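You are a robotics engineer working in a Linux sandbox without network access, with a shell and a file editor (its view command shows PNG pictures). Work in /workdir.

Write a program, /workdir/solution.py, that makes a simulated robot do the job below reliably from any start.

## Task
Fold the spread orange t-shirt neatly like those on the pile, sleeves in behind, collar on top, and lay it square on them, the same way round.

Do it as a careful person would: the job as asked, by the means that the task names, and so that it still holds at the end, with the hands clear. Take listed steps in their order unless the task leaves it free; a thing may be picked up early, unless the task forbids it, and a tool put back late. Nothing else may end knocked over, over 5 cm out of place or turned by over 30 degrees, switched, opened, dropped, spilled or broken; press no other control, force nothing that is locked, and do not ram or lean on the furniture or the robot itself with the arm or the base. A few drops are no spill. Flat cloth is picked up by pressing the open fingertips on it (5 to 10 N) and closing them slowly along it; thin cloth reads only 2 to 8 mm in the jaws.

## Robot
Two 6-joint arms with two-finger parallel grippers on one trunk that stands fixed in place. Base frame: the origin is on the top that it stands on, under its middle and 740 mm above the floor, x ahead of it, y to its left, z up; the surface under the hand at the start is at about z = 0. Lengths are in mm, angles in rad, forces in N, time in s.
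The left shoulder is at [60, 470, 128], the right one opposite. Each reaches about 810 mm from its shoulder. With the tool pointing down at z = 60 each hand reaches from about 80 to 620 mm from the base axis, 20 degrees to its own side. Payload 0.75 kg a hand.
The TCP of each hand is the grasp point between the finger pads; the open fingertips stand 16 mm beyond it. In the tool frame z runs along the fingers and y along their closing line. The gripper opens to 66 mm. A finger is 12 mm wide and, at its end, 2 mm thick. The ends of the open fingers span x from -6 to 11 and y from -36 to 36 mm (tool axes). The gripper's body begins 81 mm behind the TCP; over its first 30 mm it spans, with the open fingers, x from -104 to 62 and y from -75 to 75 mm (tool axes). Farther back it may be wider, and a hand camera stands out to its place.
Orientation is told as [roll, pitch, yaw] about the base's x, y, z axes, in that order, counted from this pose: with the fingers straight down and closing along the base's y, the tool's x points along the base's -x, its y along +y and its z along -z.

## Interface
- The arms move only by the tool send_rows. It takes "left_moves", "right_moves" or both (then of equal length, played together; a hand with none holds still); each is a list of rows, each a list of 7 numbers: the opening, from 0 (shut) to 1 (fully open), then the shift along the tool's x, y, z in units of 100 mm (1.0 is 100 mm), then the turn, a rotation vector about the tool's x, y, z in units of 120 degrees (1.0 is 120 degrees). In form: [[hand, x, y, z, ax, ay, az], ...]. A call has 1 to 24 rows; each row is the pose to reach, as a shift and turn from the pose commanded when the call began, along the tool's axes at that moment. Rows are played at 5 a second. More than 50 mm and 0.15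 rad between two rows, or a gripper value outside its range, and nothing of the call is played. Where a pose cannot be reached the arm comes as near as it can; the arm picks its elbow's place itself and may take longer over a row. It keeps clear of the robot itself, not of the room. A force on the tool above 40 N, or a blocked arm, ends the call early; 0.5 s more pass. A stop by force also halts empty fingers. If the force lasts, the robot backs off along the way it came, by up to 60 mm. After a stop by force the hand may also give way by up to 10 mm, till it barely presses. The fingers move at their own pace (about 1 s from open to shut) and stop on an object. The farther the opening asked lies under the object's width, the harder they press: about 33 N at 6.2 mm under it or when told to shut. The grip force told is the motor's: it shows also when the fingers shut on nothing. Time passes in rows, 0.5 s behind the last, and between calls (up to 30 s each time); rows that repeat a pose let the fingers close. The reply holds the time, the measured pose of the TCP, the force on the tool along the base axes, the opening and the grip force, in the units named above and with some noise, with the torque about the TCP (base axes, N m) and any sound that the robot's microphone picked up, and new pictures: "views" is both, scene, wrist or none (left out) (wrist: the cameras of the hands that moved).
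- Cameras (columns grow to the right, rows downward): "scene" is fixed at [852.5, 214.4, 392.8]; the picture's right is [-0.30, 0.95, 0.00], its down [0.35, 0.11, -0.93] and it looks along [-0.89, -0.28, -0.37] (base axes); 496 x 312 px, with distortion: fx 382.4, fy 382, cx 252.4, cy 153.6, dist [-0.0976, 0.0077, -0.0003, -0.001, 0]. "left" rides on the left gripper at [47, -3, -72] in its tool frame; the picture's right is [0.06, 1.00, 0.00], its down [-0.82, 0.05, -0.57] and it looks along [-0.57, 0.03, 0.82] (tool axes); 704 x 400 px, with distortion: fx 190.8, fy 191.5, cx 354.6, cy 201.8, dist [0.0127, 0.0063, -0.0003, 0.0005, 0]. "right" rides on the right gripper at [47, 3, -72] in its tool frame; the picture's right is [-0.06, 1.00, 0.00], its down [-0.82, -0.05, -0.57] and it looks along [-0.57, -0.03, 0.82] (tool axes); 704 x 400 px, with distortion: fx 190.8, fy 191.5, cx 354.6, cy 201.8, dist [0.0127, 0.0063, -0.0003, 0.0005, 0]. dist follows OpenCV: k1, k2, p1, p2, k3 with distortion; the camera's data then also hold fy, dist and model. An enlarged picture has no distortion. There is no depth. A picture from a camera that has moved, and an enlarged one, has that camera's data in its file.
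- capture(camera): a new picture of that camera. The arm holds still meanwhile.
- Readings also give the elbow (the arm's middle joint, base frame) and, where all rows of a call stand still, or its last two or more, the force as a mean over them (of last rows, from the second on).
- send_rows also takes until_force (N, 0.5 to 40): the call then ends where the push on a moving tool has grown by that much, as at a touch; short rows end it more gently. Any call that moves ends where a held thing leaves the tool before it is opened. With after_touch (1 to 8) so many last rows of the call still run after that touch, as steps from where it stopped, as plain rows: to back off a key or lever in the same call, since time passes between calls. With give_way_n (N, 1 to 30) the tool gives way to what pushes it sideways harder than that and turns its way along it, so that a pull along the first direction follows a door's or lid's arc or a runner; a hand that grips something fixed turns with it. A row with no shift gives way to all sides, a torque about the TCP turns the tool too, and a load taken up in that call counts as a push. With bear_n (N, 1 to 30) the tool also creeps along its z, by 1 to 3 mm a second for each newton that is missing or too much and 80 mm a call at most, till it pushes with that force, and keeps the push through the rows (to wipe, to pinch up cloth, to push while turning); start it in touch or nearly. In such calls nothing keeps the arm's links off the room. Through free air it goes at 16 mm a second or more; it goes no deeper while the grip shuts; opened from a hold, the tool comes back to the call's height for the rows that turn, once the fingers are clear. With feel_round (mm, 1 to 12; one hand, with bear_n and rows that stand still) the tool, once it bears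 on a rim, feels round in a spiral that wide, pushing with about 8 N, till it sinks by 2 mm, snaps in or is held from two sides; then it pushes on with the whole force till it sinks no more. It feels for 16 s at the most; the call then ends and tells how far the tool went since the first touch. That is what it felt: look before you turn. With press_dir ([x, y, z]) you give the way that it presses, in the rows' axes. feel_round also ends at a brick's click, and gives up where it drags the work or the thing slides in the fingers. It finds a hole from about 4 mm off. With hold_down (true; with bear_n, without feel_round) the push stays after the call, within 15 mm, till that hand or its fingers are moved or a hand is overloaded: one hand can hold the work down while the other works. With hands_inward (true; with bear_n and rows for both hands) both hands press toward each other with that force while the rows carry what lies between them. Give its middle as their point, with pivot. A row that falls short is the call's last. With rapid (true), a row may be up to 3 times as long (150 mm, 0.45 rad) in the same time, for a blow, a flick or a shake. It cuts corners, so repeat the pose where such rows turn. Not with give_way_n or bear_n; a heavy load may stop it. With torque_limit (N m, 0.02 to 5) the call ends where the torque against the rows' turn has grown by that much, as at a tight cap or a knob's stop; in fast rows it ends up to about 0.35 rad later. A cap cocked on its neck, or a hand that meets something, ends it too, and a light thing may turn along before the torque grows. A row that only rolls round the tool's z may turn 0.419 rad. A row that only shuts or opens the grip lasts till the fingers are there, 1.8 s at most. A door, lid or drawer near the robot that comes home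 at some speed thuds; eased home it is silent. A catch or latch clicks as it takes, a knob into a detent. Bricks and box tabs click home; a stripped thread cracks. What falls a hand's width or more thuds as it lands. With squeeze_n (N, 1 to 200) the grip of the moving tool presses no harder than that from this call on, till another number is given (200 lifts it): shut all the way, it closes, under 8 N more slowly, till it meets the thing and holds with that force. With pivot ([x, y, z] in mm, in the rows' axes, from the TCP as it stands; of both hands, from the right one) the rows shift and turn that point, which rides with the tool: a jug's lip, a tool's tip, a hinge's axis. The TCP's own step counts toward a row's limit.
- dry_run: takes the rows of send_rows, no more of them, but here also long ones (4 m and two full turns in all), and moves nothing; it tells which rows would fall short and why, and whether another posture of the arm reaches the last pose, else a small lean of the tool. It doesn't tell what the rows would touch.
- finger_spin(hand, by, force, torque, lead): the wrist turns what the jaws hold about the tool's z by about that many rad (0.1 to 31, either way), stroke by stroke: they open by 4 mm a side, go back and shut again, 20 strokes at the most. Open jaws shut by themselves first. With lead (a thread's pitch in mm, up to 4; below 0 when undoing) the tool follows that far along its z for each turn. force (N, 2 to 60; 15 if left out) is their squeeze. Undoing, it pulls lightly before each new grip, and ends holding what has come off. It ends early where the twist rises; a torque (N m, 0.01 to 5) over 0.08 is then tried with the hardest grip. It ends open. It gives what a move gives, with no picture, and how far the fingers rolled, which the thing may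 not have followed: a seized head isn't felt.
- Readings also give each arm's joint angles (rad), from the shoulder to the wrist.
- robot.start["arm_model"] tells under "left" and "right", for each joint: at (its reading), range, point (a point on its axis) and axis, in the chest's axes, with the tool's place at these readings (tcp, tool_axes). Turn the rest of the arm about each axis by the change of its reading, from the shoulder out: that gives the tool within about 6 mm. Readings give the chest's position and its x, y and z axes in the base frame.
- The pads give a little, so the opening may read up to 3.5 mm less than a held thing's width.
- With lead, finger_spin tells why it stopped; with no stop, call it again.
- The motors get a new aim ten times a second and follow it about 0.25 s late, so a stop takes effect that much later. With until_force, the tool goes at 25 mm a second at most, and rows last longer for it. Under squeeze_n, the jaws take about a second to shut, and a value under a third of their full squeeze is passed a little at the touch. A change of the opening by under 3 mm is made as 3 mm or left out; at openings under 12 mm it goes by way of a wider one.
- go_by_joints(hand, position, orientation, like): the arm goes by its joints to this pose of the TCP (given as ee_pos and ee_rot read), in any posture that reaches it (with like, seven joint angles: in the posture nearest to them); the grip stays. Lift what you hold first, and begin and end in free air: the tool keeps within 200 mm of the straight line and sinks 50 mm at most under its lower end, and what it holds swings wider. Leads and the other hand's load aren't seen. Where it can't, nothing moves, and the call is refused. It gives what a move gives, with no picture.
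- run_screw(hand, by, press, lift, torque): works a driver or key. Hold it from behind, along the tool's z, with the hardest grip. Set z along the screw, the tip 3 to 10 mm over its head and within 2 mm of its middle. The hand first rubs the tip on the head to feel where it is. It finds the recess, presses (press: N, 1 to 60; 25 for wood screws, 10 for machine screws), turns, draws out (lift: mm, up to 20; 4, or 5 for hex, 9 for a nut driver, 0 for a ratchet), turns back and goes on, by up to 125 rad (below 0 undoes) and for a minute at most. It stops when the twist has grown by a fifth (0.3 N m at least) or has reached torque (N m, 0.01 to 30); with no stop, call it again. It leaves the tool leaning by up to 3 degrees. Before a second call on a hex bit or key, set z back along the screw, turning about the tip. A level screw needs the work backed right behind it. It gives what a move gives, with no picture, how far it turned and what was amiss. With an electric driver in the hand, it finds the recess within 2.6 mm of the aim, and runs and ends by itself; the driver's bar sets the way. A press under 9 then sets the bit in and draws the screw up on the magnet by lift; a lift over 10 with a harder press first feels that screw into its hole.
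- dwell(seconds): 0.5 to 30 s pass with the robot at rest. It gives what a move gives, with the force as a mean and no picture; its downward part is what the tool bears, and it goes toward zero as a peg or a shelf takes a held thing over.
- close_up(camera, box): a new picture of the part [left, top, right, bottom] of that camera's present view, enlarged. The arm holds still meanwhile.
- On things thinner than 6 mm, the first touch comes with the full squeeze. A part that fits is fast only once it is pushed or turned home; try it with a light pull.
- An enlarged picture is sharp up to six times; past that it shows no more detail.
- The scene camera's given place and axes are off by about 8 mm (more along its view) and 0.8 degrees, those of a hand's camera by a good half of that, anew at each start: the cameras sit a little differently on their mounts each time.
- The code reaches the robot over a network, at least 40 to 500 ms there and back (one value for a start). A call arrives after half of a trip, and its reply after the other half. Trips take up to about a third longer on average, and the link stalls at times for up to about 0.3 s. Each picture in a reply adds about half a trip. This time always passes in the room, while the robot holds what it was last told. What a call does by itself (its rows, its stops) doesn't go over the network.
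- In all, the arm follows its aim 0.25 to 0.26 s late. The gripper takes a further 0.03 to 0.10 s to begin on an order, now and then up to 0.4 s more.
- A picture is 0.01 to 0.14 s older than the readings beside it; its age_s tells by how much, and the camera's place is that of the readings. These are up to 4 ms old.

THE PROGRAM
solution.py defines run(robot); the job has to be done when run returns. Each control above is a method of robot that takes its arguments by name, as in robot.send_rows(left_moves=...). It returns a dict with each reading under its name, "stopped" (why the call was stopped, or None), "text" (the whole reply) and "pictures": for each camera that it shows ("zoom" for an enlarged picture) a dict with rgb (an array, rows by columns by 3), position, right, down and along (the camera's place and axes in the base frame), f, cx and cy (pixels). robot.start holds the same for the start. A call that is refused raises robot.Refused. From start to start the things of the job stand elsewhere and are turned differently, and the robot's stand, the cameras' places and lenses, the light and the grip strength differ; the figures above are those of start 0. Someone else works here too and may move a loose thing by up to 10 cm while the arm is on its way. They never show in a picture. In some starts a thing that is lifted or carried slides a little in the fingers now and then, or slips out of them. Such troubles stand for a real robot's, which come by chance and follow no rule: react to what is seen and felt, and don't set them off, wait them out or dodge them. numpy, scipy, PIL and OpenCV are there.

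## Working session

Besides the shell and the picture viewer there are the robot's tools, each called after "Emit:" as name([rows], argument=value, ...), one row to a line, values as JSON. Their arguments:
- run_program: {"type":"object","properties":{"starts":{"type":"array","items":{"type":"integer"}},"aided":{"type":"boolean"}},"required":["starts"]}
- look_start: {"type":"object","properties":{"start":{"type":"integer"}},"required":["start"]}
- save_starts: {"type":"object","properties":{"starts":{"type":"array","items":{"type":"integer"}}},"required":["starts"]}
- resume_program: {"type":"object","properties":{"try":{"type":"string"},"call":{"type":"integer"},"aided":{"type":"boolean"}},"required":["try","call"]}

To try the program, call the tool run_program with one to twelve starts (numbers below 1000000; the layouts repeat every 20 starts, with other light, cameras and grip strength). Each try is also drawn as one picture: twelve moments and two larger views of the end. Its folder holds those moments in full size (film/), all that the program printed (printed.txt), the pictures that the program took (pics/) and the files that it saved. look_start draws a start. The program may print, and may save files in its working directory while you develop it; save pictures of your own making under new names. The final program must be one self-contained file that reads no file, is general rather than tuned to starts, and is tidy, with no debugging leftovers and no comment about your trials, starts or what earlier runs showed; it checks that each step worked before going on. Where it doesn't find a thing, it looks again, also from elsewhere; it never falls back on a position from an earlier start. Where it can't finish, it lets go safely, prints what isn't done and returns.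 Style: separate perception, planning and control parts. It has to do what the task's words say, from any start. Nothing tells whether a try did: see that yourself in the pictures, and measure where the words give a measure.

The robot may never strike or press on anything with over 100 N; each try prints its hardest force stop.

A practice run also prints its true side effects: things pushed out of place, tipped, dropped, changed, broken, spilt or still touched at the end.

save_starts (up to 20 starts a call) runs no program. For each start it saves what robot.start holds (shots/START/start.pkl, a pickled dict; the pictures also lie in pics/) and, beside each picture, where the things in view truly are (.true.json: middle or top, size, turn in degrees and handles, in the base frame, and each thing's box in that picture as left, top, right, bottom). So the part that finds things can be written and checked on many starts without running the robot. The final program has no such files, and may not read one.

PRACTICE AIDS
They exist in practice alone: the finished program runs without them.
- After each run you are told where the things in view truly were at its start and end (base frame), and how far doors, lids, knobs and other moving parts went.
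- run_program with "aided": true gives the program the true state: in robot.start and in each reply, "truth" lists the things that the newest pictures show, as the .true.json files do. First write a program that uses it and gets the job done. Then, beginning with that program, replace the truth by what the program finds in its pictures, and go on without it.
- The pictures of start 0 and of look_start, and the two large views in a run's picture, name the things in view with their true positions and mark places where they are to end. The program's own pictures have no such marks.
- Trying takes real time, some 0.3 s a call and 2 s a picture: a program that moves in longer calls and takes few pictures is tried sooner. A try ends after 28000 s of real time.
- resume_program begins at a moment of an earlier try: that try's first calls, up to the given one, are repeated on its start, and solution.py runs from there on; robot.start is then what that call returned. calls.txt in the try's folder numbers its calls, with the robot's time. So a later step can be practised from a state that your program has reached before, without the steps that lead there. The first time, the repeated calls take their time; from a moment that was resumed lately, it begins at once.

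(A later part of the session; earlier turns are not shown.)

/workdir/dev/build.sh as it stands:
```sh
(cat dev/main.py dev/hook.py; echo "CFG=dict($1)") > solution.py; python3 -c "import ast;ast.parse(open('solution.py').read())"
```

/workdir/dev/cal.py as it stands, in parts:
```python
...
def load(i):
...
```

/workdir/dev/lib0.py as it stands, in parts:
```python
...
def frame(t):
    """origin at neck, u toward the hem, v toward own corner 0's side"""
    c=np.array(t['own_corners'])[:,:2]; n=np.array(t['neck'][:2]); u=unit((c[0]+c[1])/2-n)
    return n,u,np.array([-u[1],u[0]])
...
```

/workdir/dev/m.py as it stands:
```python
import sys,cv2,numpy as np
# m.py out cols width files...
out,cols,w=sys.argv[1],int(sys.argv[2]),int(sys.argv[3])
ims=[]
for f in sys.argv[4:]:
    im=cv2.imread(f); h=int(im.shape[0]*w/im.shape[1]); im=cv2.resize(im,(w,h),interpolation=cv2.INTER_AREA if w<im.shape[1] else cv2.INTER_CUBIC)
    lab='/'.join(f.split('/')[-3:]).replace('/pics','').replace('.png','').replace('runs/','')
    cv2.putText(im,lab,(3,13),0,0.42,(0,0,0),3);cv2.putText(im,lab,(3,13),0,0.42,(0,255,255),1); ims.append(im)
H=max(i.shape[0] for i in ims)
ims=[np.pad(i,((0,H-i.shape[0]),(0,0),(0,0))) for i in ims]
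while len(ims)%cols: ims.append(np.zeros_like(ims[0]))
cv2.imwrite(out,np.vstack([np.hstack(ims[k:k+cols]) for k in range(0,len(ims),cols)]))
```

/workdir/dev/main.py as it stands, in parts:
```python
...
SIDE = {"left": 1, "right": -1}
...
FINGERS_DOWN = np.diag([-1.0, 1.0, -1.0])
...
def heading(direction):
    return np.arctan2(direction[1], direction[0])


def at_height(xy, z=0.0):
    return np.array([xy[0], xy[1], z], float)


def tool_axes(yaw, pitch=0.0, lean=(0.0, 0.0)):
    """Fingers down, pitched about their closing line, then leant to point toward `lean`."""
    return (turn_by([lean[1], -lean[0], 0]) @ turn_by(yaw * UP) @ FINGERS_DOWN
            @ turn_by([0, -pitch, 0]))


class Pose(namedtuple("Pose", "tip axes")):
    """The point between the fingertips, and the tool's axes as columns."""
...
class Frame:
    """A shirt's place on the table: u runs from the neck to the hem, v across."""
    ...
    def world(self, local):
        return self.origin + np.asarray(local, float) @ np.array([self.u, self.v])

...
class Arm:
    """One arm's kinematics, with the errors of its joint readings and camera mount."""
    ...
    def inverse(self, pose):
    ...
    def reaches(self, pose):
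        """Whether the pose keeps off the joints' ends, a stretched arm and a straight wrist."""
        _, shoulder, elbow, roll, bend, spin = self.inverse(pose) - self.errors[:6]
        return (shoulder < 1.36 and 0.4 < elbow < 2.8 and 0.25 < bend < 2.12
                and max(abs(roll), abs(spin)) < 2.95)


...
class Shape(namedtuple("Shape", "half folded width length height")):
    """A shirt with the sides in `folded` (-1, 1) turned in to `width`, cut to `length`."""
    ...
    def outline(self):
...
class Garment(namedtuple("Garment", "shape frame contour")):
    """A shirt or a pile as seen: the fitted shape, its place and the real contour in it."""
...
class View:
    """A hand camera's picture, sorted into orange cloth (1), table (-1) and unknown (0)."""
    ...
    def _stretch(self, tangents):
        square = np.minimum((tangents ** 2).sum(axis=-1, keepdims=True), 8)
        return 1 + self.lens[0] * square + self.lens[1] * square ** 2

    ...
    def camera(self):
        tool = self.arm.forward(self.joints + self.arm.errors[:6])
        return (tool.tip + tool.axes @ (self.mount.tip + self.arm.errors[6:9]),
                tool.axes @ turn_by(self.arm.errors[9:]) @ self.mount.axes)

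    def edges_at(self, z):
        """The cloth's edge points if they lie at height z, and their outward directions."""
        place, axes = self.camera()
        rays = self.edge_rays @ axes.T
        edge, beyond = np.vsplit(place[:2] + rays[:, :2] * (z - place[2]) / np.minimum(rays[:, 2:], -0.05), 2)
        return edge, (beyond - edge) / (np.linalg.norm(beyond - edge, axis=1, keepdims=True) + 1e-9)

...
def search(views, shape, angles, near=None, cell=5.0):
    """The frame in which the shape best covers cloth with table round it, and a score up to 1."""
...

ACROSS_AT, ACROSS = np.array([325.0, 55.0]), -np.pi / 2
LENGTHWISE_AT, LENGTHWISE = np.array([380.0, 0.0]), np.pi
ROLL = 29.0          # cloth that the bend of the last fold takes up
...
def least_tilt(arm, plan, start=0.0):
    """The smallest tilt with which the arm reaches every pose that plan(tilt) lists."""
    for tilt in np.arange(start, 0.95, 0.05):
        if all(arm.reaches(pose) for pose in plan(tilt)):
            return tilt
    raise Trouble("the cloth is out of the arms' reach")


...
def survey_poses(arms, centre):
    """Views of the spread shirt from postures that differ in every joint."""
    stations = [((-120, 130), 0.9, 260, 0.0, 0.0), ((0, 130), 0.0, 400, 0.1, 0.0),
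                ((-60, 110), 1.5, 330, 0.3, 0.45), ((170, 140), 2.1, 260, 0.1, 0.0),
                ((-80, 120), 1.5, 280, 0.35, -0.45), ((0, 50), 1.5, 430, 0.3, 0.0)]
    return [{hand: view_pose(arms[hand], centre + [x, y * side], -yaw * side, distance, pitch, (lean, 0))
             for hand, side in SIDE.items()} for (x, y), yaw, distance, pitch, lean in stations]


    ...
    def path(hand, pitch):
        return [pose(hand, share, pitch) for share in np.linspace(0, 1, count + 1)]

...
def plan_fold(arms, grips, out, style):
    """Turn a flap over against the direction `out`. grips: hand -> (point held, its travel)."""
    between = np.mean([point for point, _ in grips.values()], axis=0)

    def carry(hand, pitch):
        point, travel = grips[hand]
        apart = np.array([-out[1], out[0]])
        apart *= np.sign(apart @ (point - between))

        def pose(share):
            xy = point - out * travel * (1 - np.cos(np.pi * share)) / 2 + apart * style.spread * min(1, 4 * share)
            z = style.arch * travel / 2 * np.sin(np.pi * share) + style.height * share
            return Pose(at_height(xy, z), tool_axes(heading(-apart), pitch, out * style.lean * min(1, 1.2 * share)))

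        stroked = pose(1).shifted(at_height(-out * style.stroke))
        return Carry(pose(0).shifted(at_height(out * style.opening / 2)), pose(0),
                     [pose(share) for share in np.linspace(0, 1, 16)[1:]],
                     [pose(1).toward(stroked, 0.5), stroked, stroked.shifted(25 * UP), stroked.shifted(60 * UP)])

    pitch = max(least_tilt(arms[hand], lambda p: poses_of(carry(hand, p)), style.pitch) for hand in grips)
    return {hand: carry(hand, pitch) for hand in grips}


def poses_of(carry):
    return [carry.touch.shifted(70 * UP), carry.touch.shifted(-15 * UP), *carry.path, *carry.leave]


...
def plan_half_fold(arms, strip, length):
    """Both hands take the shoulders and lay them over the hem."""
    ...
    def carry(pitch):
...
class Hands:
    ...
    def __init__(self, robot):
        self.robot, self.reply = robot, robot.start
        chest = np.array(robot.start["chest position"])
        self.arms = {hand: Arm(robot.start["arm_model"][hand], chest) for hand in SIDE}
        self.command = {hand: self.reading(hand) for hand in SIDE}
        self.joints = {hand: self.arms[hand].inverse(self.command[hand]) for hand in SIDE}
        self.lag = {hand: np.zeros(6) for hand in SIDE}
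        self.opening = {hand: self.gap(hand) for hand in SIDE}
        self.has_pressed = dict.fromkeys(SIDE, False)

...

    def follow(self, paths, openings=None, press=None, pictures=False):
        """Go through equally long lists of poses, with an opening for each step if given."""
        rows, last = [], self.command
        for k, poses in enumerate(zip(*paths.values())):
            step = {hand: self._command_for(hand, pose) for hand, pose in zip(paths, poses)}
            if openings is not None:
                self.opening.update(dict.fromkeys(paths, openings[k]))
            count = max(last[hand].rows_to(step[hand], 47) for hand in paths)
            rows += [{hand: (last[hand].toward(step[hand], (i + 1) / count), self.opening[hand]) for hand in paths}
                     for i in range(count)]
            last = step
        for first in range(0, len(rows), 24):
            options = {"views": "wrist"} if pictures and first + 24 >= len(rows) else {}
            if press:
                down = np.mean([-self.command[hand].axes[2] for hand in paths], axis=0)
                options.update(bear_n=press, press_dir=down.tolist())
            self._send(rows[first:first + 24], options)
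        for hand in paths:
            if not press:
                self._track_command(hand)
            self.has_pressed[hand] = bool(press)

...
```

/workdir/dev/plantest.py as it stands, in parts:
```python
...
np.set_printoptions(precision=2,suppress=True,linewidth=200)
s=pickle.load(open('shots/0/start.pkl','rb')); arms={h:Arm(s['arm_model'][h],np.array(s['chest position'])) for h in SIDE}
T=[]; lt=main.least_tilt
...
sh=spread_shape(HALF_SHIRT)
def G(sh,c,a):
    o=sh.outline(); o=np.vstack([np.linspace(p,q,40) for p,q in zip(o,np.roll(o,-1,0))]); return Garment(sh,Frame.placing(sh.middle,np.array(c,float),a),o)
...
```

```bash
cd /workdir; python3 dev/plantest.py; cat runs/017_start2/log.txt | head -30
```

```text
[397.  55.] [43, 57, 141, 162, 162, 200] tilt [0.0, 0.0, 0.0, 0.0, 0.0, 0.1, 0.0, 0.0, 0.15, 0.25, 0.0, 0.0, 0.0, 0.05]
across 97 tilt [0.0, 0.15, 0.0, 0.05, 0.0, 0.0]
[358. 167.] [56, 73, 175, 184, 180, 222] tilt [0.0, 0.0, 0.0, 0.05, 0.0, 0.2, 0.0, 0.0, 0.0, 0.35, 0.0, 0.0, 0.0, 0.1]
across 132 tilt [0.0, 0.45, 0.0, 0.1, 0.0, 0.0]
[338. 110.] [43, 57, 143, 157, 157, 201] tilt [0.0, 0.0, 0.0, 0.0, 0.0, 0.1, 0.0, 0.0, 0.0, 0.25, 0.0, 0.0, 0.0, 0.05]
across 97 tilt [0.0, 0.15, 0.0, 0.05, 0.0, 0.0]
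[392. 120.] [43, 60, 173, 180, 177, 220] tilt [0.0, 0.0, 0.0, 0.0, 0.0, 0.2, 0.0, 0.0, 0.05, 0.35, 0.0, 0.0, 0.0, 0.1]
across 127 tilt [0.0, 0.4, 0.0, 0.1, 0.0, 0.0]
side -1 111 tilt [0.1, 0.0, 0.0, 0.0, 0.0, 0.0]
side 1 133 tilt [0.2, 0.0, 0.0, 0.0, 0.0, 0.0]
half 55 tilt [0.5, 0.5, 0.0, 0.0, 0.0, 0.0]
side -1 111 tilt [0.0, 0.1, 0.0, 0.0, 0.0, 0.0]
side 1 100 tilt [0.05, 0.05, 0.0, 0.0, 0.0, 0.0]
half 111 tilt [0.5, 9.0, 0.0, 0.0, 0.0, 0.0]
side -1 144 tilt [0.25, 0.0, 0.0, 0.0, 0.0, 0.0]
side 1 181 tilt [9.0, 0.0, 0.0, 0.0, 0.0, 0.0]
half 111 tilt [9.0, 0.5, 0.0, 0.0, 0.0, 0.0]
side -1 89 tilt [0.0, 0.0, 0.0, 0.0, 0.0, 0.0]
side 1 89 tilt [0.0, 0.0, 0.0, 0.0, 0.0, 0.0]
half 111 tilt [0.5, 9.0, 0.0, 0.0, 0.0, 0.0]
side -1 121 tilt [0.15, 0.0, 0.0, 0.0, 0.0, 0.0]
side 1 156 tilt [0.3, 0.0, 0.0, 0.0, 0.0, 0.0]
half 111 tilt [9.0, 0.5, 0.0, 0.0, 0.0, 0.0]
len 89 tilt [0.2, 0.0, 0.0, 0.0, 0.0, 0.0]
pile [array([ 349.4 , -297.  ,  351.61]), array([ 408.72, -259.37,  308.56])] tilt [0.0, 0.0]
draw 199.41578310599002 tilt [0.0, 0.05, 0.0]
pile [array([ 349.4 , -347.  ,  351.61]), array([ 408.72, -309.37,  308.56])] tilt [0.0, 0.0]
draw 218.91522068659108 tilt [0.0, 0.1, 0.0]
pile [array([ 412.4 , -297.  ,  351.61]), array([ 457.35, -265.02,  307.54])] tilt [0.0, 0.05]
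draw 245.7838400518844 tilt [0.05, 0.15, 0.05]
pile [array([ 272.4 , -297.  ,  351.61]), array([ 331.72, -259.37,  308.56])] tilt [0.0, 0.0]
draw 181.5180277958985 tilt [0.0, 0.0, 0.0]
packet 181.5180277958985 [array([241.96, 163.39, 322.82]), array([ 241.96, -163.39,  322.82])] tilt [0.0, 0.0]
== survey
  3.6 l 15 - [342.0, 223.4, 322.8] err [-1.6, 0.3, 2.5] F [-1.5, 1.7, -2.3] gap 2.9 
  3.6 r 15 - [342.0, -103.4, 322.8] err [-0.8, -1.1, 1.5] F [-1.9, -1.2, -1.6] gap 2.2 
search [150. 134.] -0.04 score 0.66 cpu 0.2
Traceback (most recent call last):
  File "solution.py", line 892, in run
    _p('==', step); getattr(job, step)()
                    ~~~~~~~~~~~~~~~~~~^^
  File "solution.py", line 663, in survey
    for poses in survey_poses(self.arms, frame.world(guess.middle)):
                 ~~~~~~~~~~~~^^^^^^^^^^^^^^^^^^^^^^^^^^^^^^^^^^^^^^
  File "solution.py", line 419, in survey_poses
    return [{hand: view_pose(arms[hand], centre + [x, y * side], -yaw * side, distance, pitch, (lean, 0))
                   ~~~~~~~~~^^^^^^^^^^^^^^^^^^^^^^^^^^^^^^^^^^^^^^^^^^^^^^^^^^^^^^^^^^^^^^^^^^^^^^^^^^^^^
  File "solution.py", line 405, in view_pose
    return plan(least_pitch(arm, plan, pitch))[0]
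                ~~~~~~~~~~~^^^^^^^^^^^^^^^^^^
  File "solution.py", line 397, in least_pitch
    raise Trouble("the cloth is out of the arms' reach")
<run_path>.Trouble: the cloth is out of the arms' reach
```

```bash
cd /workdir; cat > dev/t1.py <<'E'
import sys; sys.path.insert(0,'dev')
from plantest import *
main.least_tilt=lambda arm,plan,start=0:start
for d in((0,0,0),(15,15,.08),(-15,15,.08)):
    g=G(sh._replace(folded=(-1,1),width=189),LENGTHWISE_AT+d[:2],LENGTHWISE+d[2]); C=plan_half_fold(arms,g,226)
    print(d)
    P=poses_of(C['right'])
    for p in P[:3]+P[8::2]: print(p.tip, arms['right'].inverse(p), arms['right'].reaches(p))
print(s['arm_model']['right']['range'])
E
python3 dev/t1.py
```

```text
(0, 0, 0)
[554.5 -72.5  70. ] [ 0.54  1.12  0.46  0.44  1.32 -1.09] True
[554.5 -72.5 -15. ] [ 0.54  1.18  0.62  0.48  1.11 -1.2 ] True
[529.34 -73.3   22.76] [ 0.57  0.99  0.86  0.46  1.01 -1.21] True
[383.01 -75.5  113.02] [ 0.86  0.37  1.63  0.12  0.52 -0.9 ] True
[313.74 -75.5  112.38] [ 1.06  0.24  1.85 -0.36  0.4  -0.36] True
[253.42 -75.5   95.22] [ 1.29  0.2   2.   -1.01  0.43  0.39] True
[212.48 -75.5   65.14] [ 1.47  0.27  2.09 -1.39  0.55  0.88] True
[198.  -75.5  28. ] [ 1.52  0.37  2.13 -1.58  0.57  1.14] True
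[168.  -75.5  28. ] [ 1.62  0.37  2.13 -1.5   0.63  1.15] True
[168.  -75.5  88. ] [ 1.62  0.21  2.07 -1.22  0.68  0.79] True
(15, 15, 0.08)
[574.74 -43.32  70.  ] [ 0.55  1.36  0.    0.44  1.54 -1.06] False
[574.74 -43.32 -15.  ] [ 0.55  1.5   0.    0.45  1.42 -1.11] False
[549.72 -46.13  22.76] [ 0.58  1.19  0.47  0.44  1.21 -1.19] True
[404.03 -60.02 113.02] [ 0.82  0.45  1.51  0.24  0.58 -1.09] True
[334.99 -65.55 112.38] [ 0.99  0.29  1.78 -0.11  0.38 -0.7 ] True
[274.86 -70.37  95.22] [ 1.19  0.22  1.98 -0.9   0.32  0.16] True
[234.05 -73.65  65.14] [ 1.36  0.26  2.1  -1.5   0.42  0.85] True
[219.62 -74.8   28.  ] [ 1.41  0.36  2.15 -1.76  0.46  1.18] True
[189.71 -77.2   28.  ] [ 1.51  0.35  2.17 -1.68  0.52  1.18] True
[189.71 -77.2   88.  ] [ 1.51  0.18  2.11 -1.28  0.54  0.73] True
(-15, 15, 0.08)
[544.74 -43.32  70.  ] [ 0.58  1.27  0.16  0.44  1.47 -1.06] False
[544.74 -43.32 -15.  ] [ 0.58  1.28  0.44  0.47  1.21 -1.19] True
[519.72 -46.13  22.76] [ 0.61  1.05  0.74  0.46  1.08 -1.22] True
[374.03 -60.02 113.02] [ 0.88  0.39  1.6   0.19  0.54 -1.  ] True
[304.99 -65.55 112.38] [ 1.07  0.24  1.84 -0.24  0.38 -0.52] True
[244.86 -70.37  95.22] [ 1.29  0.19  2.02 -0.98  0.37  0.31] True
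[204.05 -73.65  65.14] [ 1.46  0.25  2.12 -1.45  0.49  0.88] True
[189.62 -74.8   28.  ] [ 1.51  0.35  2.16 -1.67  0.52  1.17] True
[159.71 -77.2   28.  ] [ 1.62  0.35  2.17 -1.58  0.58  1.17] True
[159.71 -77.2   88.  ] [ 1.62  0.18  2.11 -1.25  0.62  0.77] True
[[-3.05433, 3.05433], [-1.81514, 1.22173], [0.0, 0.0], [0.03491, 3.10669], [-3.05433, 3.05433], [-1.8326, 2.19911], [-3.05433, 3.05433]]
```

```bash
cd /workdir; python3 - <<'E'
s=open('dev/main.py').read()
s=s.replace("""    def carry(hand, pitch):
        point, travel = grips[hand]""","""    def carry(hand, first_pitch, last_pitch):
        point, travel = grips[hand]""")
s=s.replace("""            return Pose(at_height(xy, z), tool_axes(heading(-apart), pitch, out""","""            pitch = first_pitch + share * (last_pitch - first_pitch)
            return Pose(at_height(xy, z), tool_axes(heading(-apart), pitch, out""")
s=s.replace("""    pitch = max(least_tilt(arms[hand], lambda p: poses_of(carry(hand, p)), style.pitch) for hand in grips)
    return {hand: carry(hand, pitch) for hand in grips}
""","""    first = max(least_tilt(arms[hand], lambda p: poses_of(carry(hand, p, p))[:3], style.pitch) for hand in grips)
    last = max(least_tilt(arms[hand], lambda p: poses_of(carry(hand, first, p))[8:], style.pitch) for hand in grips)
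    return {hand: carry(hand, first, last) for hand in grips}
""")
s=s.replace("np.array([380.0, 0.0]), np.pi","np.array([360.0, 0.0]), np.pi").replace("np.array([325.0, 55.0])","np.array([320.0, 60.0])")
s=s.replace("((-120, 130), 0.9, 260, 0.0, 0.0), ((0, 130), 0.0, 400, 0.1, 0.0)","((-120, 160), 0.9, 260, 0.1, 0.0), ((0, 150), 0.0, 400, 0.1, 0.0)")
open('dev/main.py','w').write(s)
E
python3 dev/plantest.py; bash dev/build.sh "last=2"
```

```text
[397.  55.] [146, 151, 160, 162, 162, 200] tilt [0.0, 0.0, 0.0, 0.0, 0.0, 0.05, 0.0, 0.0, 0.15, 0.25, 0.0, 0.0, 0.0, 0.05]
across 97 tilt [0.0, 0.15, 0.0, 0.05, 0.0, 0.0]
[358. 167.] [146, 157, 189, 184, 180, 222] tilt [0.0, 0.0, 0.0, 0.0, 0.0, 0.2, 0.0, 0.0, 0.0, 0.35, 0.0, 0.0, 0.0, 0.1]
across 132 tilt [0.0, 0.45, 0.0, 0.1, 0.0, 0.0]
[338. 110.] [146, 153, 174, 157, 157, 201] tilt [0.0, 0.0, 0.0, 0.0, 0.0, 0.1, 0.0, 0.0, 0.0, 0.25, 0.0, 0.0, 0.0, 0.05]
across 97 tilt [0.0, 0.15, 0.0, 0.05, 0.0, 0.0]
[392. 120.] [146, 155, 181, 180, 177, 220] tilt [0.0, 0.0, 0.0, 0.0, 0.0, 0.15, 0.0, 0.0, 0.05, 0.35, 0.0, 0.0, 0.0, 0.1]
across 127 tilt [0.0, 0.4, 0.0, 0.1, 0.0, 0.0]
side -1 91 tilt [0.0, 0.0, 0.05, 0.0, 0.0, 0.0, 0.0, 0.0]
side 1 90 tilt [0.1, 0.0, 0.0, 0.0, 0.0, 0.0, 0.0, 0.0]
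half 55 tilt [0.5, 0.5, 0.5, 0.5, 0.0, 0.0, 0.0, 0.0]
side -1 91 tilt [0.0, 0.0, 0.0, 0.05, 0.0, 0.0, 0.0, 0.0]
side 1 89 tilt [0.0, 0.05, 0.0, 0.0, 0.0, 0.0, 0.0, 0.0]
half 61 tilt [0.5, 0.7, 0.5, 0.5, 0.0, 0.0, 0.0, 0.0]
side -1 91 tilt [0.0, 0.0, 0.25, 0.0, 0.0, 0.0, 0.0, 0.0]
side 1 90 tilt [0.5, 0.0, 0.0, 0.0, 0.0, 0.0, 0.0, 0.0]
half 61 tilt [0.7, 0.5, 0.5, 0.5, 0.0, 0.0, 0.0, 0.0]
side -1 89 tilt [0.0, 0.0, 0.0, 0.0, 0.0, 0.0, 0.0, 0.0]
side 1 89 tilt [0.0, 0.0, 0.0, 0.0, 0.0, 0.0, 0.0, 0.0]
half 55 tilt [0.5, 0.5, 0.5, 0.5, 0.0, 0.0, 0.0, 0.0]
side -1 91 tilt [0.0, 0.0, 0.1, 0.0, 0.0, 0.0, 0.0, 0.0]
side 1 90 tilt [0.25, 0.0, 0.0, 0.0, 0.0, 0.0, 0.0, 0.0]
half 55 tilt [0.5, 0.5, 0.5, 0.5, 0.0, 0.0, 0.0, 0.0]
len 84 tilt [0.15, 0.0, 0.0, 0.0, 0.0, 0.0]
pile [array([ 349.4 , -297.  ,  351.61]), array([ 408.72, -259.37,  308.56])] tilt [0.0, 0.0]
draw 199.41578310599002 tilt [0.0, 0.05, 0.0]
pile [array([ 349.4 , -347.  ,  351.61]), array([ 408.72, -309.37,  308.56])] tilt [0.0, 0.0]
draw 218.91522068659108 tilt [0.0, 0.1, 0.0]
pile [array([ 412.4 , -297.  ,  351.61]), array([ 457.35, -265.02,  307.54])] tilt [0.0, 0.05]
draw 245.7838400518844 tilt [0.05, 0.15, 0.05]
pile [array([ 272.4 , -297.  ,  351.61]), array([ 331.72, -259.37,  308.56])] tilt [0.0, 0.0]
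draw 181.5180277958985 tilt [0.0, 0.0, 0.0]
packet 181.5180277958985 [array([241.96, 163.39, 322.82]), array([ 241.96, -163.39,  322.82])] tilt [0.0, 0.0]
```

Emit:
run_program(starts=[0,2,4,5,6,7,13,16], aided=true)

```text
start 0: the program ran to its end; ended at 34 s after 10 calls; force stops 0; side effects: none; picture: runs/018_start0/film.png
truly, at the start (base frame, mm): orange t-shirt middle [374.0, 69.0, 2.0], its own corners (two of the hem, then the upper outer ends) [[608.0, 232.0, 2.0], [603.0, -101.0, 2.0], [255.0, -181.0, 3.0], [263.0, 323.0, 3.0]], the middle of its top edge [171.0, 72.0, 2.0], 100% lying open; folded orange t-shirt middle [437.0, -347.0, 31.0], turned 91.0 degrees; folded orange t-shirt middle [439.0, -350.0, 10.0], turned 89.0 degrees
truly, at the end (base frame, mm): orange t-shirt middle [374.0, 69.0, 2.0], its own corners (two of the hem, then the upper outer ends) [[608.0, 232.0, 2.0], [603.0, -101.0, 2.0], [255.0, -181.0, 3.0], [263.0, 323.0, 3.0]], the middle of its top edge [171.0, 72.0, 2.0], 100% lying open; folded orange t-shirt middle [437.0, -347.0, 31.0], turned 91.0 degrees; folded orange t-shirt middle [439.0, -350.0, 10.0], turned 89.0 degrees

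start 2: the program ran to its end; ended at 33 s after 10 calls; force stops 0; side effects: none; picture: runs/018_start2/film.png
truly, at the start (base frame, mm): orange t-shirt middle [356.0, 129.0, 2.0], its own corners (two of the hem, then the upper outer ends) [[594.0, 286.0, 2.0], [580.0, -47.0, 2.0], [231.0, -118.0, 3.0], [252.0, 386.0, 3.0]], the middle of its top edge [153.0, 138.0, 2.0], 100% lying open; folded orange t-shirt middle [437.0, -297.0, 31.0], turned 91.0 degrees; folded orange t-shirt middle [439.0, -300.0, 10.0], turned 89.0 degrees
truly, at the end (base frame, mm): orange t-shirt middle [356.0, 129.0, 2.0], its own corners (two of the hem, then the upper outer ends) [[594.0, 286.0, 2.0], [580.0, -47.0, 2.0], [231.0, -118.0, 3.0], [252.0, 386.0, 3.0]], the middle of its top edge [153.0, 138.0, 2.0], 100% lying open; folded orange t-shirt middle [437.0, -297.0, 31.0], turned 91.0 degrees; folded orange t-shirt middle [439.0, -300.0, 10.0], turned 89.0 degrees

start 4: the program ran to its end; ended at 37 s after 10 calls; force stops 0; side effects: none; picture: runs/018_start4/film.png
truly, at the start (base frame, mm): orange t-shirt middle [351.0, 167.0, 2.0], its own corners (two of the hem, then the upper outer ends) [[605.0, 296.0, 2.0], [554.0, -33.0, 2.0], [198.0, -65.0, 3.0], [277.0, 434.0, 3.0]], the middle of its top edge [151.0, 198.0, 2.0], 100% lying open; folded orange t-shirt middle [437.0, -297.0, 31.0], turned 91.0 degrees; folded orange t-shirt middle [439.0, -300.0, 10.0], turned 89.0 degrees
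truly, at the end (base frame, mm): orange t-shirt middle [351.0, 167.0, 2.0], its own corners (two of the hem, then the upper outer ends) [[605.0, 296.0, 2.0], [554.0, -33.0, 2.0], [198.0, -65.0, 3.0], [277.0, 434.0, 3.0]], the middle of its top edge [151.0, 198.0, 2.0], 100% lying open; folded orange t-shirt middle [437.0, -297.0, 31.0], turned 91.0 degrees; folded orange t-shirt middle [439.0, -300.0, 10.0], turned 89.0 degrees

start 5: the program ran to its end; ended at 37 s after 10 calls; force stops 0; side effects: none; picture: runs/018_start5/film.png
truly, at the start (base frame, mm): orange t-shirt middle [352.0, 139.0, 2.0], its own corners (two of the hem, then the upper outer ends) [[577.0, 314.0, 2.0], [590.0, -18.0, 2.0], [247.0, -118.0, 3.0], [227.0, 386.0, 3.0]], the middle of its top edge [149.0, 131.0, 2.0], 100% lying open; folded orange t-shirt middle [437.0, -297.0, 31.0], turned 91.0 degrees; folded orange t-shirt middle [439.0, -300.0, 10.0], turned 89.0 degrees
truly, at the end (base frame, mm): orange t-shirt middle [352.0, 139.0, 2.0], its own corners (two of the hem, then the upper outer ends) [[577.0, 314.0, 2.0], [590.0, -18.0, 2.0], [247.0, -118.0, 3.0], [227.0, 386.0, 3.0]], the middle of its top edge [149.0, 131.0, 2.0], 100% lying open; folded orange t-shirt middle [437.0, -297.0, 31.0], turned 91.0 degrees; folded orange t-shirt middle [439.0, -300.0, 10.0], turned 89.0 degrees

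start 6: the program ran to its end; ended at 36 s after 10 calls; force stops 0; side effects: none; picture: runs/018_start6/film.png
truly, at the start (base frame, mm): orange t-shirt middle [390.0, 55.0, 2.0], its own corners (two of the hem, then the upper outer ends) [[623.0, 219.0, 2.0], [619.0, -114.0, 2.0], [272.0, -196.0, 3.0], [278.0, 309.0, 3.0]], the middle of its top edge [187.0, 58.0, 2.0], 100% lying open; folded orange t-shirt middle [437.0, -347.0, 31.0], turned 91.0 degrees; folded orange t-shirt middle [439.0, -350.0, 10.0], turned 89.0 degrees
truly, at the end (base frame, mm): orange t-shirt middle [390.0, 55.0, 2.0], its own corners (two of the hem, then the upper outer ends) [[623.0, 219.0, 2.0], [619.0, -114.0, 2.0], [272.0, -196.0, 3.0], [278.0, 309.0, 3.0]], the middle of its top edge [187.0, 58.0, 2.0], 100% lying open; folded orange t-shirt middle [437.0, -347.0, 31.0], turned 91.0 degrees; folded orange t-shirt middle [439.0, -350.0, 10.0], turned 89.0 degrees

start 7: the program ran to its end; ended at 43 s after 10 calls; force stops 0; side effects: none; picture: runs/018_start7/film.png
truly, at the start (base frame, mm): orange t-shirt middle [333.0, 154.0, 2.0], its own corners (two of the hem, then the upper outer ends) [[542.0, 348.0, 2.0], [583.0, 17.0, 2.0], [250.0, -110.0, 3.0], [188.0, 391.0, 3.0]], the middle of its top edge [132.0, 130.0, 2.0], 100% lying open; folded orange t-shirt middle [437.0, -297.0, 31.0], turned 91.0 degrees; folded orange t-shirt middle [439.0, -300.0, 10.0], turned 89.0 degrees
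truly, at the end (base frame, mm): orange t-shirt middle [333.0, 154.0, 2.0], its own corners (two of the hem, then the upper outer ends) [[542.0, 348.0, 2.0], [583.0, 17.0, 2.0], [250.0, -110.0, 3.0], [188.0, 391.0, 3.0]], the middle of its top edge [132.0, 130.0, 2.0], 100% lying open; folded orange t-shirt middle [437.0, -297.0, 31.0], turned 91.0 degrees; folded orange t-shirt middle [439.0, -300.0, 10.0], turned 89.0 degrees

start 13: the program ran to its end; ended at 35 s after 10 calls; force stops 0; side effects: none; picture: runs/018_start13/film.png
truly, at the start (base frame, mm): orange t-shirt middle [332.0, 110.0, 2.0], its own corners (two of the hem, then the upper outer ends) [[551.0, 292.0, 2.0], [575.0, -40.0, 2.0], [235.0, -150.0, 3.0], [199.0, 353.0, 3.0]], the middle of its top edge [130.0, 95.0, 2.0], 100% lying open; folded orange t-shirt middle [437.0, -297.0, 31.0], turned 91.0 degrees; folded orange t-shirt middle [439.0, -300.0, 10.0], turned 89.0 degrees
truly, at the end (base frame, mm): orange t-shirt middle [332.0, 110.0, 2.0], its own corners (two of the hem, then the upper outer ends) [[551.0, 292.0, 2.0], [575.0, -40.0, 2.0], [235.0, -150.0, 3.0], [199.0, 353.0, 3.0]], the middle of its top edge [130.0, 95.0, 2.0], 100% lying open; folded orange t-shirt middle [437.0, -297.0, 31.0], turned 91.0 degrees; folded orange t-shirt middle [439.0, -300.0, 10.0], turned 89.0 degrees

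start 16: the program ran to its end; ended at 34 s after 10 calls; force stops 0; side effects: none; picture: runs/018_start16/film.png
truly, at the start (base frame, mm): orange t-shirt middle [352.0, 106.0, 2.0], its own corners (two of the hem, then the upper outer ends) [[584.0, 272.0, 2.0], [583.0, -61.0, 2.0], [237.0, -146.0, 3.0], [237.0, 359.0, 3.0]], the middle of its top edge [149.0, 106.0, 2.0], 100% lying open; folded orange t-shirt middle [437.0, -297.0, 31.0], turned 91.0 degrees; folded orange t-shirt middle [439.0, -300.0, 10.0], turned 89.0 degrees
truly, at the end (base frame, mm): orange t-shirt middle [352.0, 106.0, 2.0], its own corners (two of the hem, then the upper outer ends) [[584.0, 272.0, 2.0], [583.0, -61.0, 2.0], [237.0, -146.0, 3.0], [237.0, 359.0, 3.0]], the middle of its top edge [149.0, 106.0, 2.0], 100% lying open; folded orange t-shirt middle [437.0, -297.0, 31.0], turned 91.0 degrees; folded orange t-shirt middle [439.0, -300.0, 10.0], turned 89.0 degrees
```

```bash
cd /workdir; for s in 0 2 4 5 6 7 13 16; do echo "--- $s"; grep -v "^  [0-9]" runs/018_start$s/log.txt | grep -v "^==" | grep -v TRUTH | cut -c1-260; done
```

```text
--- 0
search [175.  89.] -0.04 score 0.50 cpu 0.2
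search [175.  89.] -0.04 score 0.71 cpu 0.3
calibrate [[0, 0], [-3, 29], [-16, 54], [-4, 68], [31, 155], [92, 264], [189, 203], [172, 166], [435, 166], [434, 0]] [177.8  71.9] -0.9 agree [0.96, 0.96, 0.95, 0.97, 0.93, 0.91, 0.86, 0.96, 0.97, 0.96, 0.97, 0.97, 0.96, 0.96] cpu 2.8
search [ 348. -351.] 0.06 score 0.81 cpu 0.2
measure c [ 440.6 -346.1] neck [ 348.  -349.2] a 1.9 WLH [180.1 217.1  33.5] misfit 6.3 ext [-12. -94.] [208.  93.] cpu 0.1
measure c [ 445.8 -345.8] neck [ 531.9 -342.9] a -178.1 WLH [170.3 204.   53.4] misfit 12.6 ext [-20. -91.] [196.  92.] cpu 0.1
--- 2
search [150. 134.] -0.04 score 0.66 cpu 0.3
search [155. 139.] -0.04 score 0.94 cpu 0.3
calibrate [[0, 0], [-4, 29], [-16, 54], [-4, 69], [31, 156], [93, 265], [190, 206], [174, 168], [436, 167], [435, 0]] [158.1 135.2] -2.4 agree [0.95, 0.92, 0.95, 0.94, 0.8, 0.84, 0.87, 0.86, 0.95, 0.97, 0.98, 0.97, 0.97, 0.96] cpu 2.0
search [ 348. -296.] -0.04 score 0.80 cpu 0.2
measure c [ 438.8 -298.3] neck [ 347.  -301.3] a 1.9 WLH [181.4 216.   31.1] misfit 6.4 ext [-13. -94.] [207.  95.] cpu 0.1
measure c [ 445.1 -297.8] neck [ 530.6 -294.8] a -178.0 WLH [171.5 203.4  53.1] misfit 11.2 ext [-17. -92.] [198.  92.] cpu 0.1
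--- 4
search [157. 190.] -0.14 score 0.64 cpu 0.2
search [157. 195.] -0.14 score 0.93 cpu 0.3
calibrate [[0, 0], [-3, 29], [-16, 54], [-4, 68], [31, 157], [93, 264], [189, 203], [174, 167], [436, 167], [435, 0]] [152.1 200.5] -8.8 agree [0.95, 0.95, 0.96, 0.94, 0.92, 0.78, 0.94, 0.97, 0.97, 0.97, 0.96, 0.98, 0.95, 0.97] cpu 2.0
search [ 343. -291.] -0.04 score 0.84 cpu 0.2
measure c [ 435.9 -294.5] neck [ 340.6 -297.2] a 1.6 WLH [180.3 222.4  34.2] misfit 5.7 ext [-13. -94.] [210.  95.] cpu 0.1
measure c [ 444.1 -294.5] neck [ 536.5 -292.7] a -178.8 WLH [173.9 216.8  47. ] misfit 8.3 ext [-15. -93.] [210.  93.] cpu 0.1
--- 5
search [140. 108.] 0.06 score 0.60 cpu 0.2
search [145. 118.] 0.06 score 0.88 cpu 0.3
calibrate [[0, 0], [-3, 29], [-16, 55], [-4, 68], [31, 156], [93, 264], [188, 204], [173, 167], [436, 166], [435, 0]] [148.  131.2] 2.0 agree [0.95, 0.96, 0.97, 0.93, 0.94, 0.94, 0.94, 0.97, 0.96, 0.96, 0.98, 0.97, 0.97, 0.97] cpu 3.1
search [ 333. -296.] -0.04 score 0.79 cpu 0.2
measure c [ 432.2 -298. ] neck [ 339.8 -300.7] a 1.7 WLH [178.  216.1  45. ] misfit 12.7 ext [ -19. -101.] [206.  96.] cpu 0.1
measure c [ 440.1 -298. ] neck [ 542.2 -294.6] a -178.1 WLH [186.5 235.7  26.8] misfit 10.1 ext [-14. -98.] [224. 103.] cpu 0.1
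--- 6
search [165.  38.] 0.06 score 0.48 cpu 0.2
search [170.  64.] -0.04 score 0.69 cpu 0.3
calibrate [[0, 0], [-4, 30], [-16, 54], [-4, 69], [32, 157], [94, 266], [191, 205], [175, 168], [436, 167], [436, 0]] [186.   58.8] -1.5 agree [0.96, 0.94, 0.95, 0.93, 0.94, 0.92, 0.94, 0.95, 0.97, 0.95, 0.96, 0.97, 0.96, 0.94] cpu 3.5
search [ 532. -350.] -3.14 score 0.79 cpu 0.2
measure c [ 438.2 -349.8] neck [ 541.3 -347.6] a -178.8 WLH [184.4 238.2  25. ] misfit 9.9 ext [-14. -96.] [223.  97.] cpu 0.1
measure c [ 432.9 -349.6] neck [ 339.1 -351.6] a 1.2 WLH [177.9 219.8  40.1] misfit 12.4 ext [-20. -95.] [211.  94.] cpu 0.1
--- 7
search [133. 112.] 0.16 score 0.61 cpu 0.2
search [133. 117.] 0.16 score 0.93 cpu 0.3
calibrate [[0, 0], [-3, 29], [-16, 54], [-4, 68], [31, 156], [94, 264], [190, 203], [174, 167], [435, 166], [435, 0]] [135.1 129.3] 6.7 agree [0.96, 0.95, 0.95, 0.95, 0.91, 0.93, 0.92, 0.96, 0.95, 0.96, 0.97, 0.97, 0.97, 0.95] cpu 4.1
search [ 338. -296.] -0.04 score 0.85 cpu 0.2
measure c [ 438.2 -297.6] neck [ 341.7 -299.5] a 1.1 WLH [179.2 224.9  36.7] misfit 5.5 ext [-13. -95.] [214.  94.] cpu 0.1
measure c [ 447.  -297.3] neck [ 542.9 -295.4] a -178.8 WLH [176.8 223.8  42.1] misfit 10.3 ext [-14. -93.] [214.  95.] cpu 0.1
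--- 13
search [130. 108.] 0.06 score 0.66 cpu 0.2
search [130. 108.] 0.06 score 0.94 cpu 0.2
calibrate [[0, 0], [-4, 29], [-16, 54], [-4, 69], [31, 156], [94, 265], [190, 204], [174, 167], [437, 167], [437, 0]] [132.3  95.1] 3.8 agree [0.95, 0.97, 0.95, 0.96, 0.96, 0.92, 0.88, 0.92, 0.96, 0.97, 0.98, 0.98, 0.97, 0.97] cpu 4.1
search [ 338. -301.] 0.06 score 0.75 cpu 0.2
measure c [ 435.9 -296.7] neck [ 343.9 -299.8] a 1.9 WLH [178.8 216.1  38.1] misfit 11.0 ext [-18. -94.] [210.  98.] cpu 0.1
measure c [ 440.1 -296.5] neck [ 530.4 -293.7] a -178.2 WLH [172.1 212.8  51.6] misfit 10.4 ext [-20. -92.] [205.  92.] cpu 0.1
--- 16
search [150.  78.] 0.06 score 0.68 cpu 0.2
search [145. 114.] -0.04 score 0.87 cpu 0.3
calibrate [[0, 0], [-3, 29], [-16, 54], [-4, 69], [31, 156], [94, 264], [189, 204], [173, 167], [435, 166], [435, 0]] [156.  106.5] -0.5 agree [0.95, 0.97, 0.97, 0.94, 0.95, 0.92, 0.93, 0.96, 0.96, 0.97, 0.98, 0.97, 0.97, 0.97] cpu 2.9
search [ 343. -296.] -0.04 score 0.85 cpu 0.2
measure c [ 430.1 -299. ] neck [ 345.9 -301.7] a 1.9 WLH [178.7 200.1  34.1] misfit 19.6 ext [-18. -94.] [206.  94.] cpu 0.1
measure c [ 434.2 -299. ] neck [ 514.4 -297. ] a -178.5 WLH [159.5 192.   72.5] misfit 20.8 ext [-32. -90.] [184.  89.] cpu 0.1
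```

```bash
cd /workdir; ls runs/018_start16/pics; cat runs/018_start16/pics/010_right.json | head -50 | tr -d ' \n'; python3 dev/m.py /tmp/a.png 2 704 runs/018_start{16,6,4}/pics/{009,010}_right.png
```

```text
000_left.json
000_left.png
000_right.json
000_right.png
000_scene.json
000_scene.png
001_left.json
001_left.png
001_right.json
001_right.png
002_left.json
002_left.png
002_right.json
002_right.png
004_left.json
004_left.png
004_right.json
004_right.png
005_left.json
005_left.png
005_right.json
005_right.png
007_left.json
007_left.png
007_right.json
007_right.png
008_left.json
008_left.png
008_right.json
008_right.png
010_left.json
010_left.png
010_right.json
010_right.png
011_left.json
011_left.png
011_right.json
011_right.png
013_left.json
013_left.png
013_right.json
013_right.png
014_right.json
014_right.png
{"position":[333.4,-165.2,385.0],"right":[-0.9921,0.1258,0.0013],"down":[0.075,0.5822,0.8095],"along":[0.1011,0.8032,-0.5871],"f":190.8,"cx":354.6,"cy":201.8,"fy":191.5,"dist":[0.0127,0.0063,-0.0003,0.0005,0],"model":"radial","age_s":0.043}[ WARN:0@0.011] global loadsave.cpp:275 findDecoder imread_('runs/018_start16/pics/009_right.png'): can't open/read file: check file path/integrity
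Traceback (most recent call last):
  File "/workdir/dev/m.py", line 6, in <module>
    im=cv2.imread(f); h=int(im.shape[0]*w/im.shape[1]); im=cv2.resize(im,(w,h),interpolation=cv2.INTER_AREA if w<im.shape[1] else cv2.INTER_CUBIC)
                            ^^^^^^^^
AttributeError: 'NoneType' object has no attribute 'shape'
```

View /tmp/a.png

```text
The path /tmp/a.png does not exist. Please provide a valid path.
```

```bash
cd /workdir; cat runs/018_start16/calls.txt | cut -c1-100;  f=""; for s in 16 6 4; do f="$f $(ls runs/018_start$s/pics/*_right.png | tail -3)"; done; python3 dev/m.py /tmp/a.png 3 660 $f
```

```text
1 3.6 s send_rows
2 6.0 s send_rows
3 8.6 s send_rows
4 12.5 s send_rows
5 15.6 s send_rows
6 18.4 s send_rows
7 20.4 s send_rows
8 27.6 s send_rows
9 30.6 s send_rows
10 34.4 s send_rows
```

View /tmp/a.png

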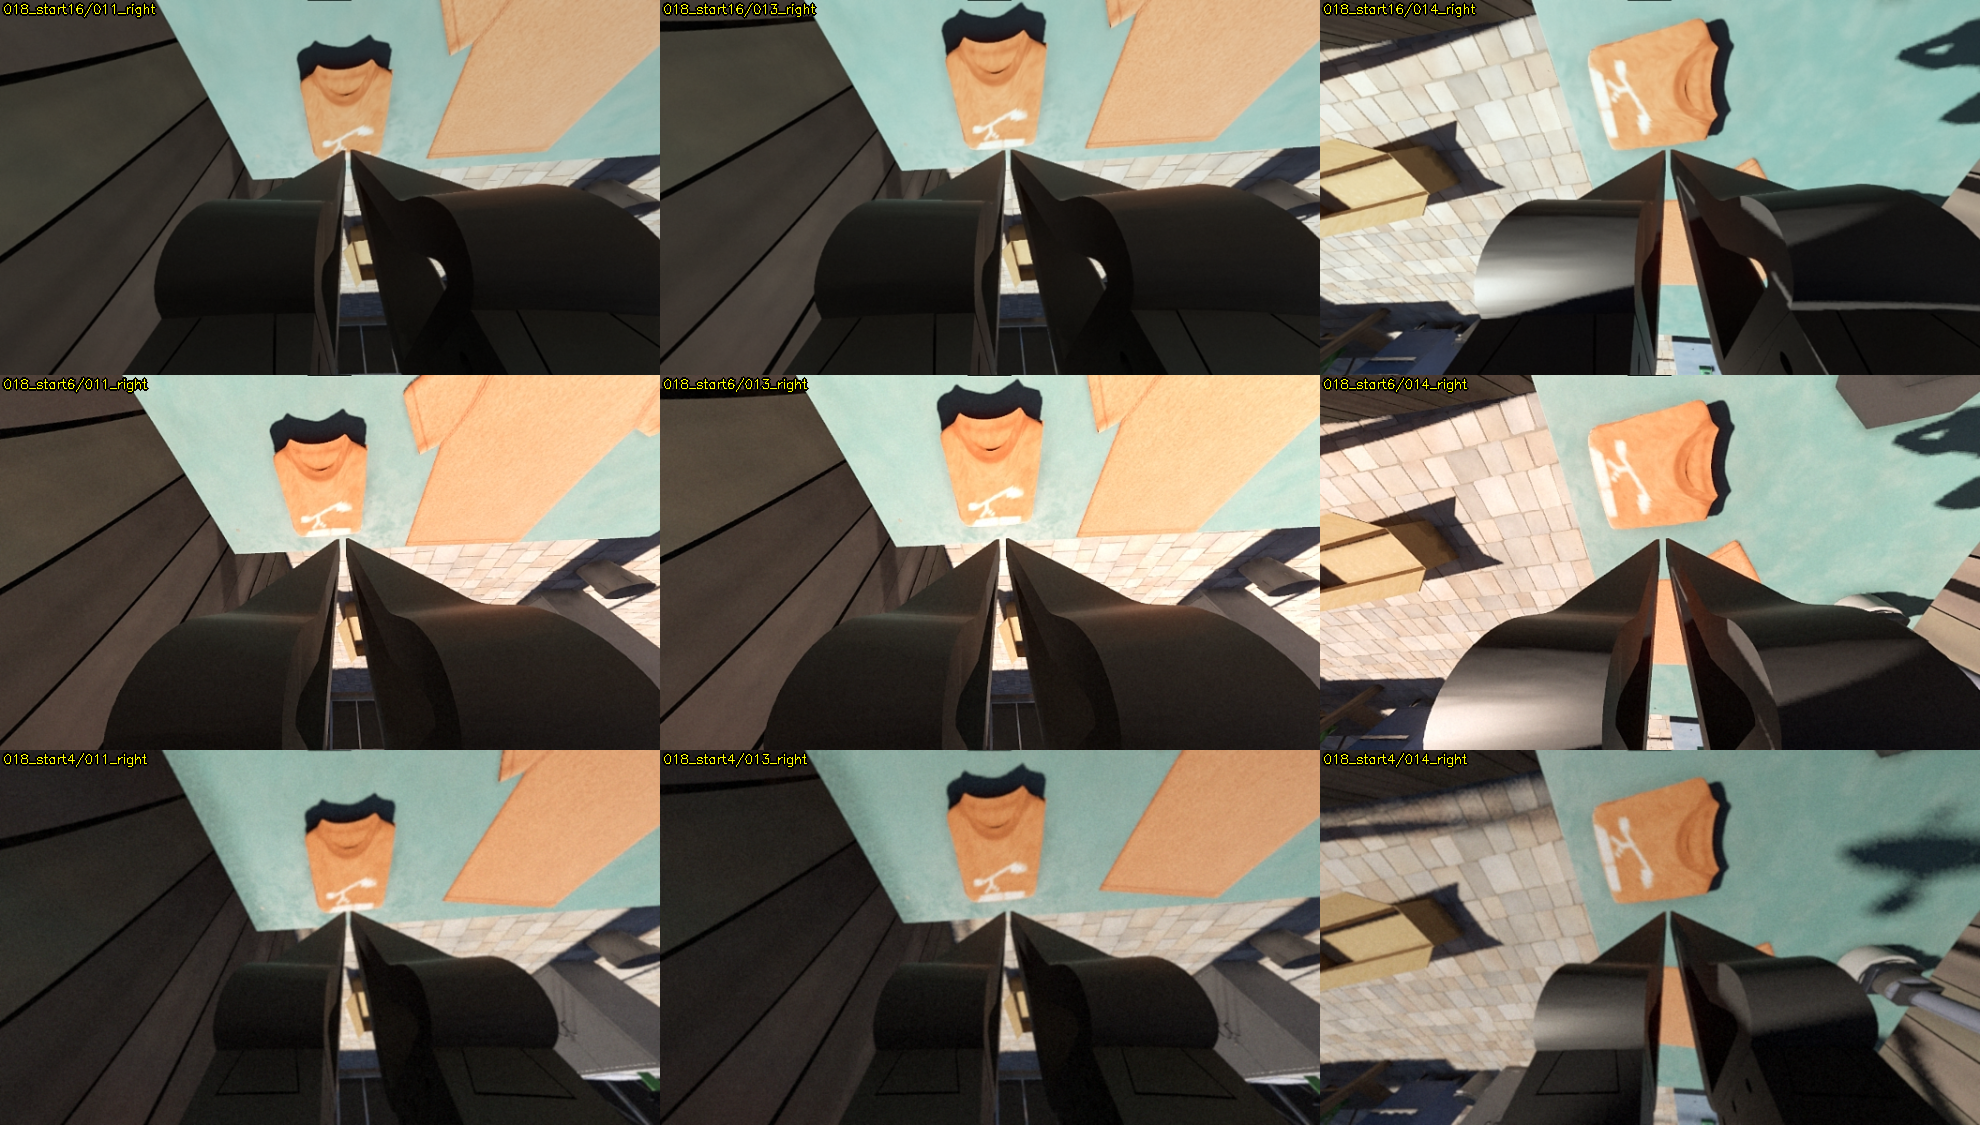

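```bash
cd /workdir; cat > dev/off.py <<'E'
import sys,pickle,json,glob,os,re; sys.path.insert(0,'/workdir/dev')
import main; from main import *
np.set_printoptions(precision=1,suppress=True,linewidth=200)
S0=pickle.load(open('/workdir/shots/0/start.pkl','rb'))
def pic(f):
    p=json.load(open(f[:-4]+'.json')); p['rgb']=cv2.imread(f)[:,:,::-1].copy()
    for k in('position','right','down','along'): p[k]=np.array(p[k])
    return p
def AX(p):
    u,_,v=np.linalg.svd(np.array([p[k] for k in('right','down','along')]).T); return u@v
class Run:
    def __init__(s,d):
        s.d=d='/workdir/runs/'+d; n=int(d.split('start')[1])
        s.dump=pickle.load(open(d+'/dump.pkl','rb'))
        st=pickle.load(open(d+'/start.pkl' if os.path.exists(d+'/start.pkl') else f'/workdir/shots/{n}/start.pkl','rb'))
        s.arms={h:Arm(st['arm_model'][h],np.array(st['chest position'])) for h in SIDE}; s.mount={}
        for h in SIDE:
            if s.dump: s.arms[h].errors=np.array(s.dump[0][2]['err'][h])
            A=Rotation.from_euler('xyz',st[h+'_ee_rot']).as_matrix()@FINGERS_DOWN; t=st[h+'_ee_pos']+16*A[:,2]; p=st['pictures'][h]
            s.mount[h]=(A.T@(p['position']-t),A.T@AX(p))
        s.files=sorted(f for f in glob.glob(d+'/pics/*.png') if re.search('(left|right).png',f))
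    def view(s,f,shut=True):
        if not f.startswith('/'): f=s.d+'/pics/'+f+'.png'
        h='left' if 'left' in f else 'right'; p=pic(f); A=AX(p)@s.mount[h][1].T
        v=View(s.arms[h],Pose(p['position']-A@s.mount[h][0],A),p,shut); v.rgb=p['rgb']; v.name=f[14:-4].replace('/pics',''); return v
    def garment(s,i,k):
        g=s.dump[i][2][k]; sh=Shape(np.array(g[0]),*g[1:5]); return Garment(sh,Frame(*g[5:]),sh.outline())
def proj(v,P):
    place,axes=v.camera(); q=(np.asarray(P,float)-place)@axes; t=q[...,:2]/np.maximum(q[...,2:],1); return t*v._stretch(t)*v.focus+v.centre
def ortho(v,c,z,r=150,k=1.5,g=None,edges=True):
    a=np.arange(-r,r,1/k); Y,X=np.meshgrid(c[1]-a,c[0]-a)
    im=cv2.remap(v.rgb,proj(v,np.dstack([X,Y,X*0+z])).astype(np.float32),None,cv2.INTER_CUBIC)[:,:,::-1].copy()
    px=lambda P:np.rint((r+np.array(c)-P)[:,::-1]*k).astype(np.int32)
    if g is not None: cv2.polylines(im,[px(g.frame.world(g.shape.outline()))],True,(255,0,0),1)
    if edges:
        for p in px(v.edges_at(z)[0]): cv2.circle(im,tuple(map(int,p)),1,(0,0,0),-1)
    cv2.putText(im,v.name,(3,12),0,.4,(0,0,160),1)
    return im
def tile(ims,cols,out='/tmp/a.png'):
    while len(ims)%cols: ims.append(ims[0]*0)
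    cv2.imwrite(out,np.vstack([np.hstack(ims[k:k+cols]) for k in range(0,len(ims),cols)]))
E
cat > dev/t1.py <<'E'
from off import *
ims=[]
for n in(0,2,4,5,6,7,13,16):
    R=Run(f'018_start{n}'); g=R.garment(-1,'pile'); c=np.array(R.dump[-1][3]['pile']['centre'][:2])
    for f in [f for f in R.files if 'right' in f][-2:]:
        v=R.view(f)
        if n in(2,4,6,16): ims.append(ortho(v,c,35,g=g))
        col=lambda P:v.rgb[tuple(np.rint(proj(v,P)[::-1]).astype(int))]
        print(n,'print',col([c[0]+104,c[1]+10,40]),'table',col([c[0]+160,c[1],0]),col([c[0]+30,c[1]-140,0]),'cloth',col([c[0],c[1]+60,40]))
print(R.dump[-1][3]['pile'])
tile(ims,4)
E
python3 dev/t1.py
```

```text
0 print [152 136 139] table [78 67 61] [130 166 171] cloth [223 154 101]
0 print [122 107 110] table [127 162 168] [50 56 60] cloth [209 143  92]
2 print [100  83  87] table [43 62 76] [39 59 70] cloth [85 50 32]
2 print [92 83 86] table [37 56 71] [32 52 65] cloth [81 47 31]
4 print [219 198 175] table [180 195 184] [160 182 171] cloth [212 142  87]
4 print [202 175 155] table [154 171 160] [136 157 149] cloth [199 133  81]
5 print [89 69 54] table [31 31 27] [38 46 47] cloth [208 164 116]
5 print [63 46 41] table [59 70 69] [75 71 60] cloth [228 180 128]
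6 print [241 238 221] table [211 224 212] [212 226 211] cloth [255 190 124]
6 print [251 227 201] table [194 210 194] [192 211 198] cloth [251 172 109]
7 print [252 240 227] table [230 236 225] [ 91 108 113] cloth [237 155  98]
7 print [255 242 228] table [211 224 214] [ 87 109 113] cloth [240 159 100]
13 print [233 219 206] table [42 39 43] [186 201 190] cloth [228 176 129]
13 print [238 220 204] table [39 39 44] [177 197 187] cloth [229 176 129]
16 print [241 242 230] table [89 70 56] [178 209 200] cloth [230 173 116]
16 print [242 239 226] table [194 221 214] [170 204 195] cloth [231 171 114]
{'name': 'folded orange t-shirt', 'centre': [437.0, -297.0, 31.0], 'size': [189.0, 229.0, 21.0], 'yaw': 91.0, 'tilt': 0, 'foot_top_z': [21.0, 42.0]}
```

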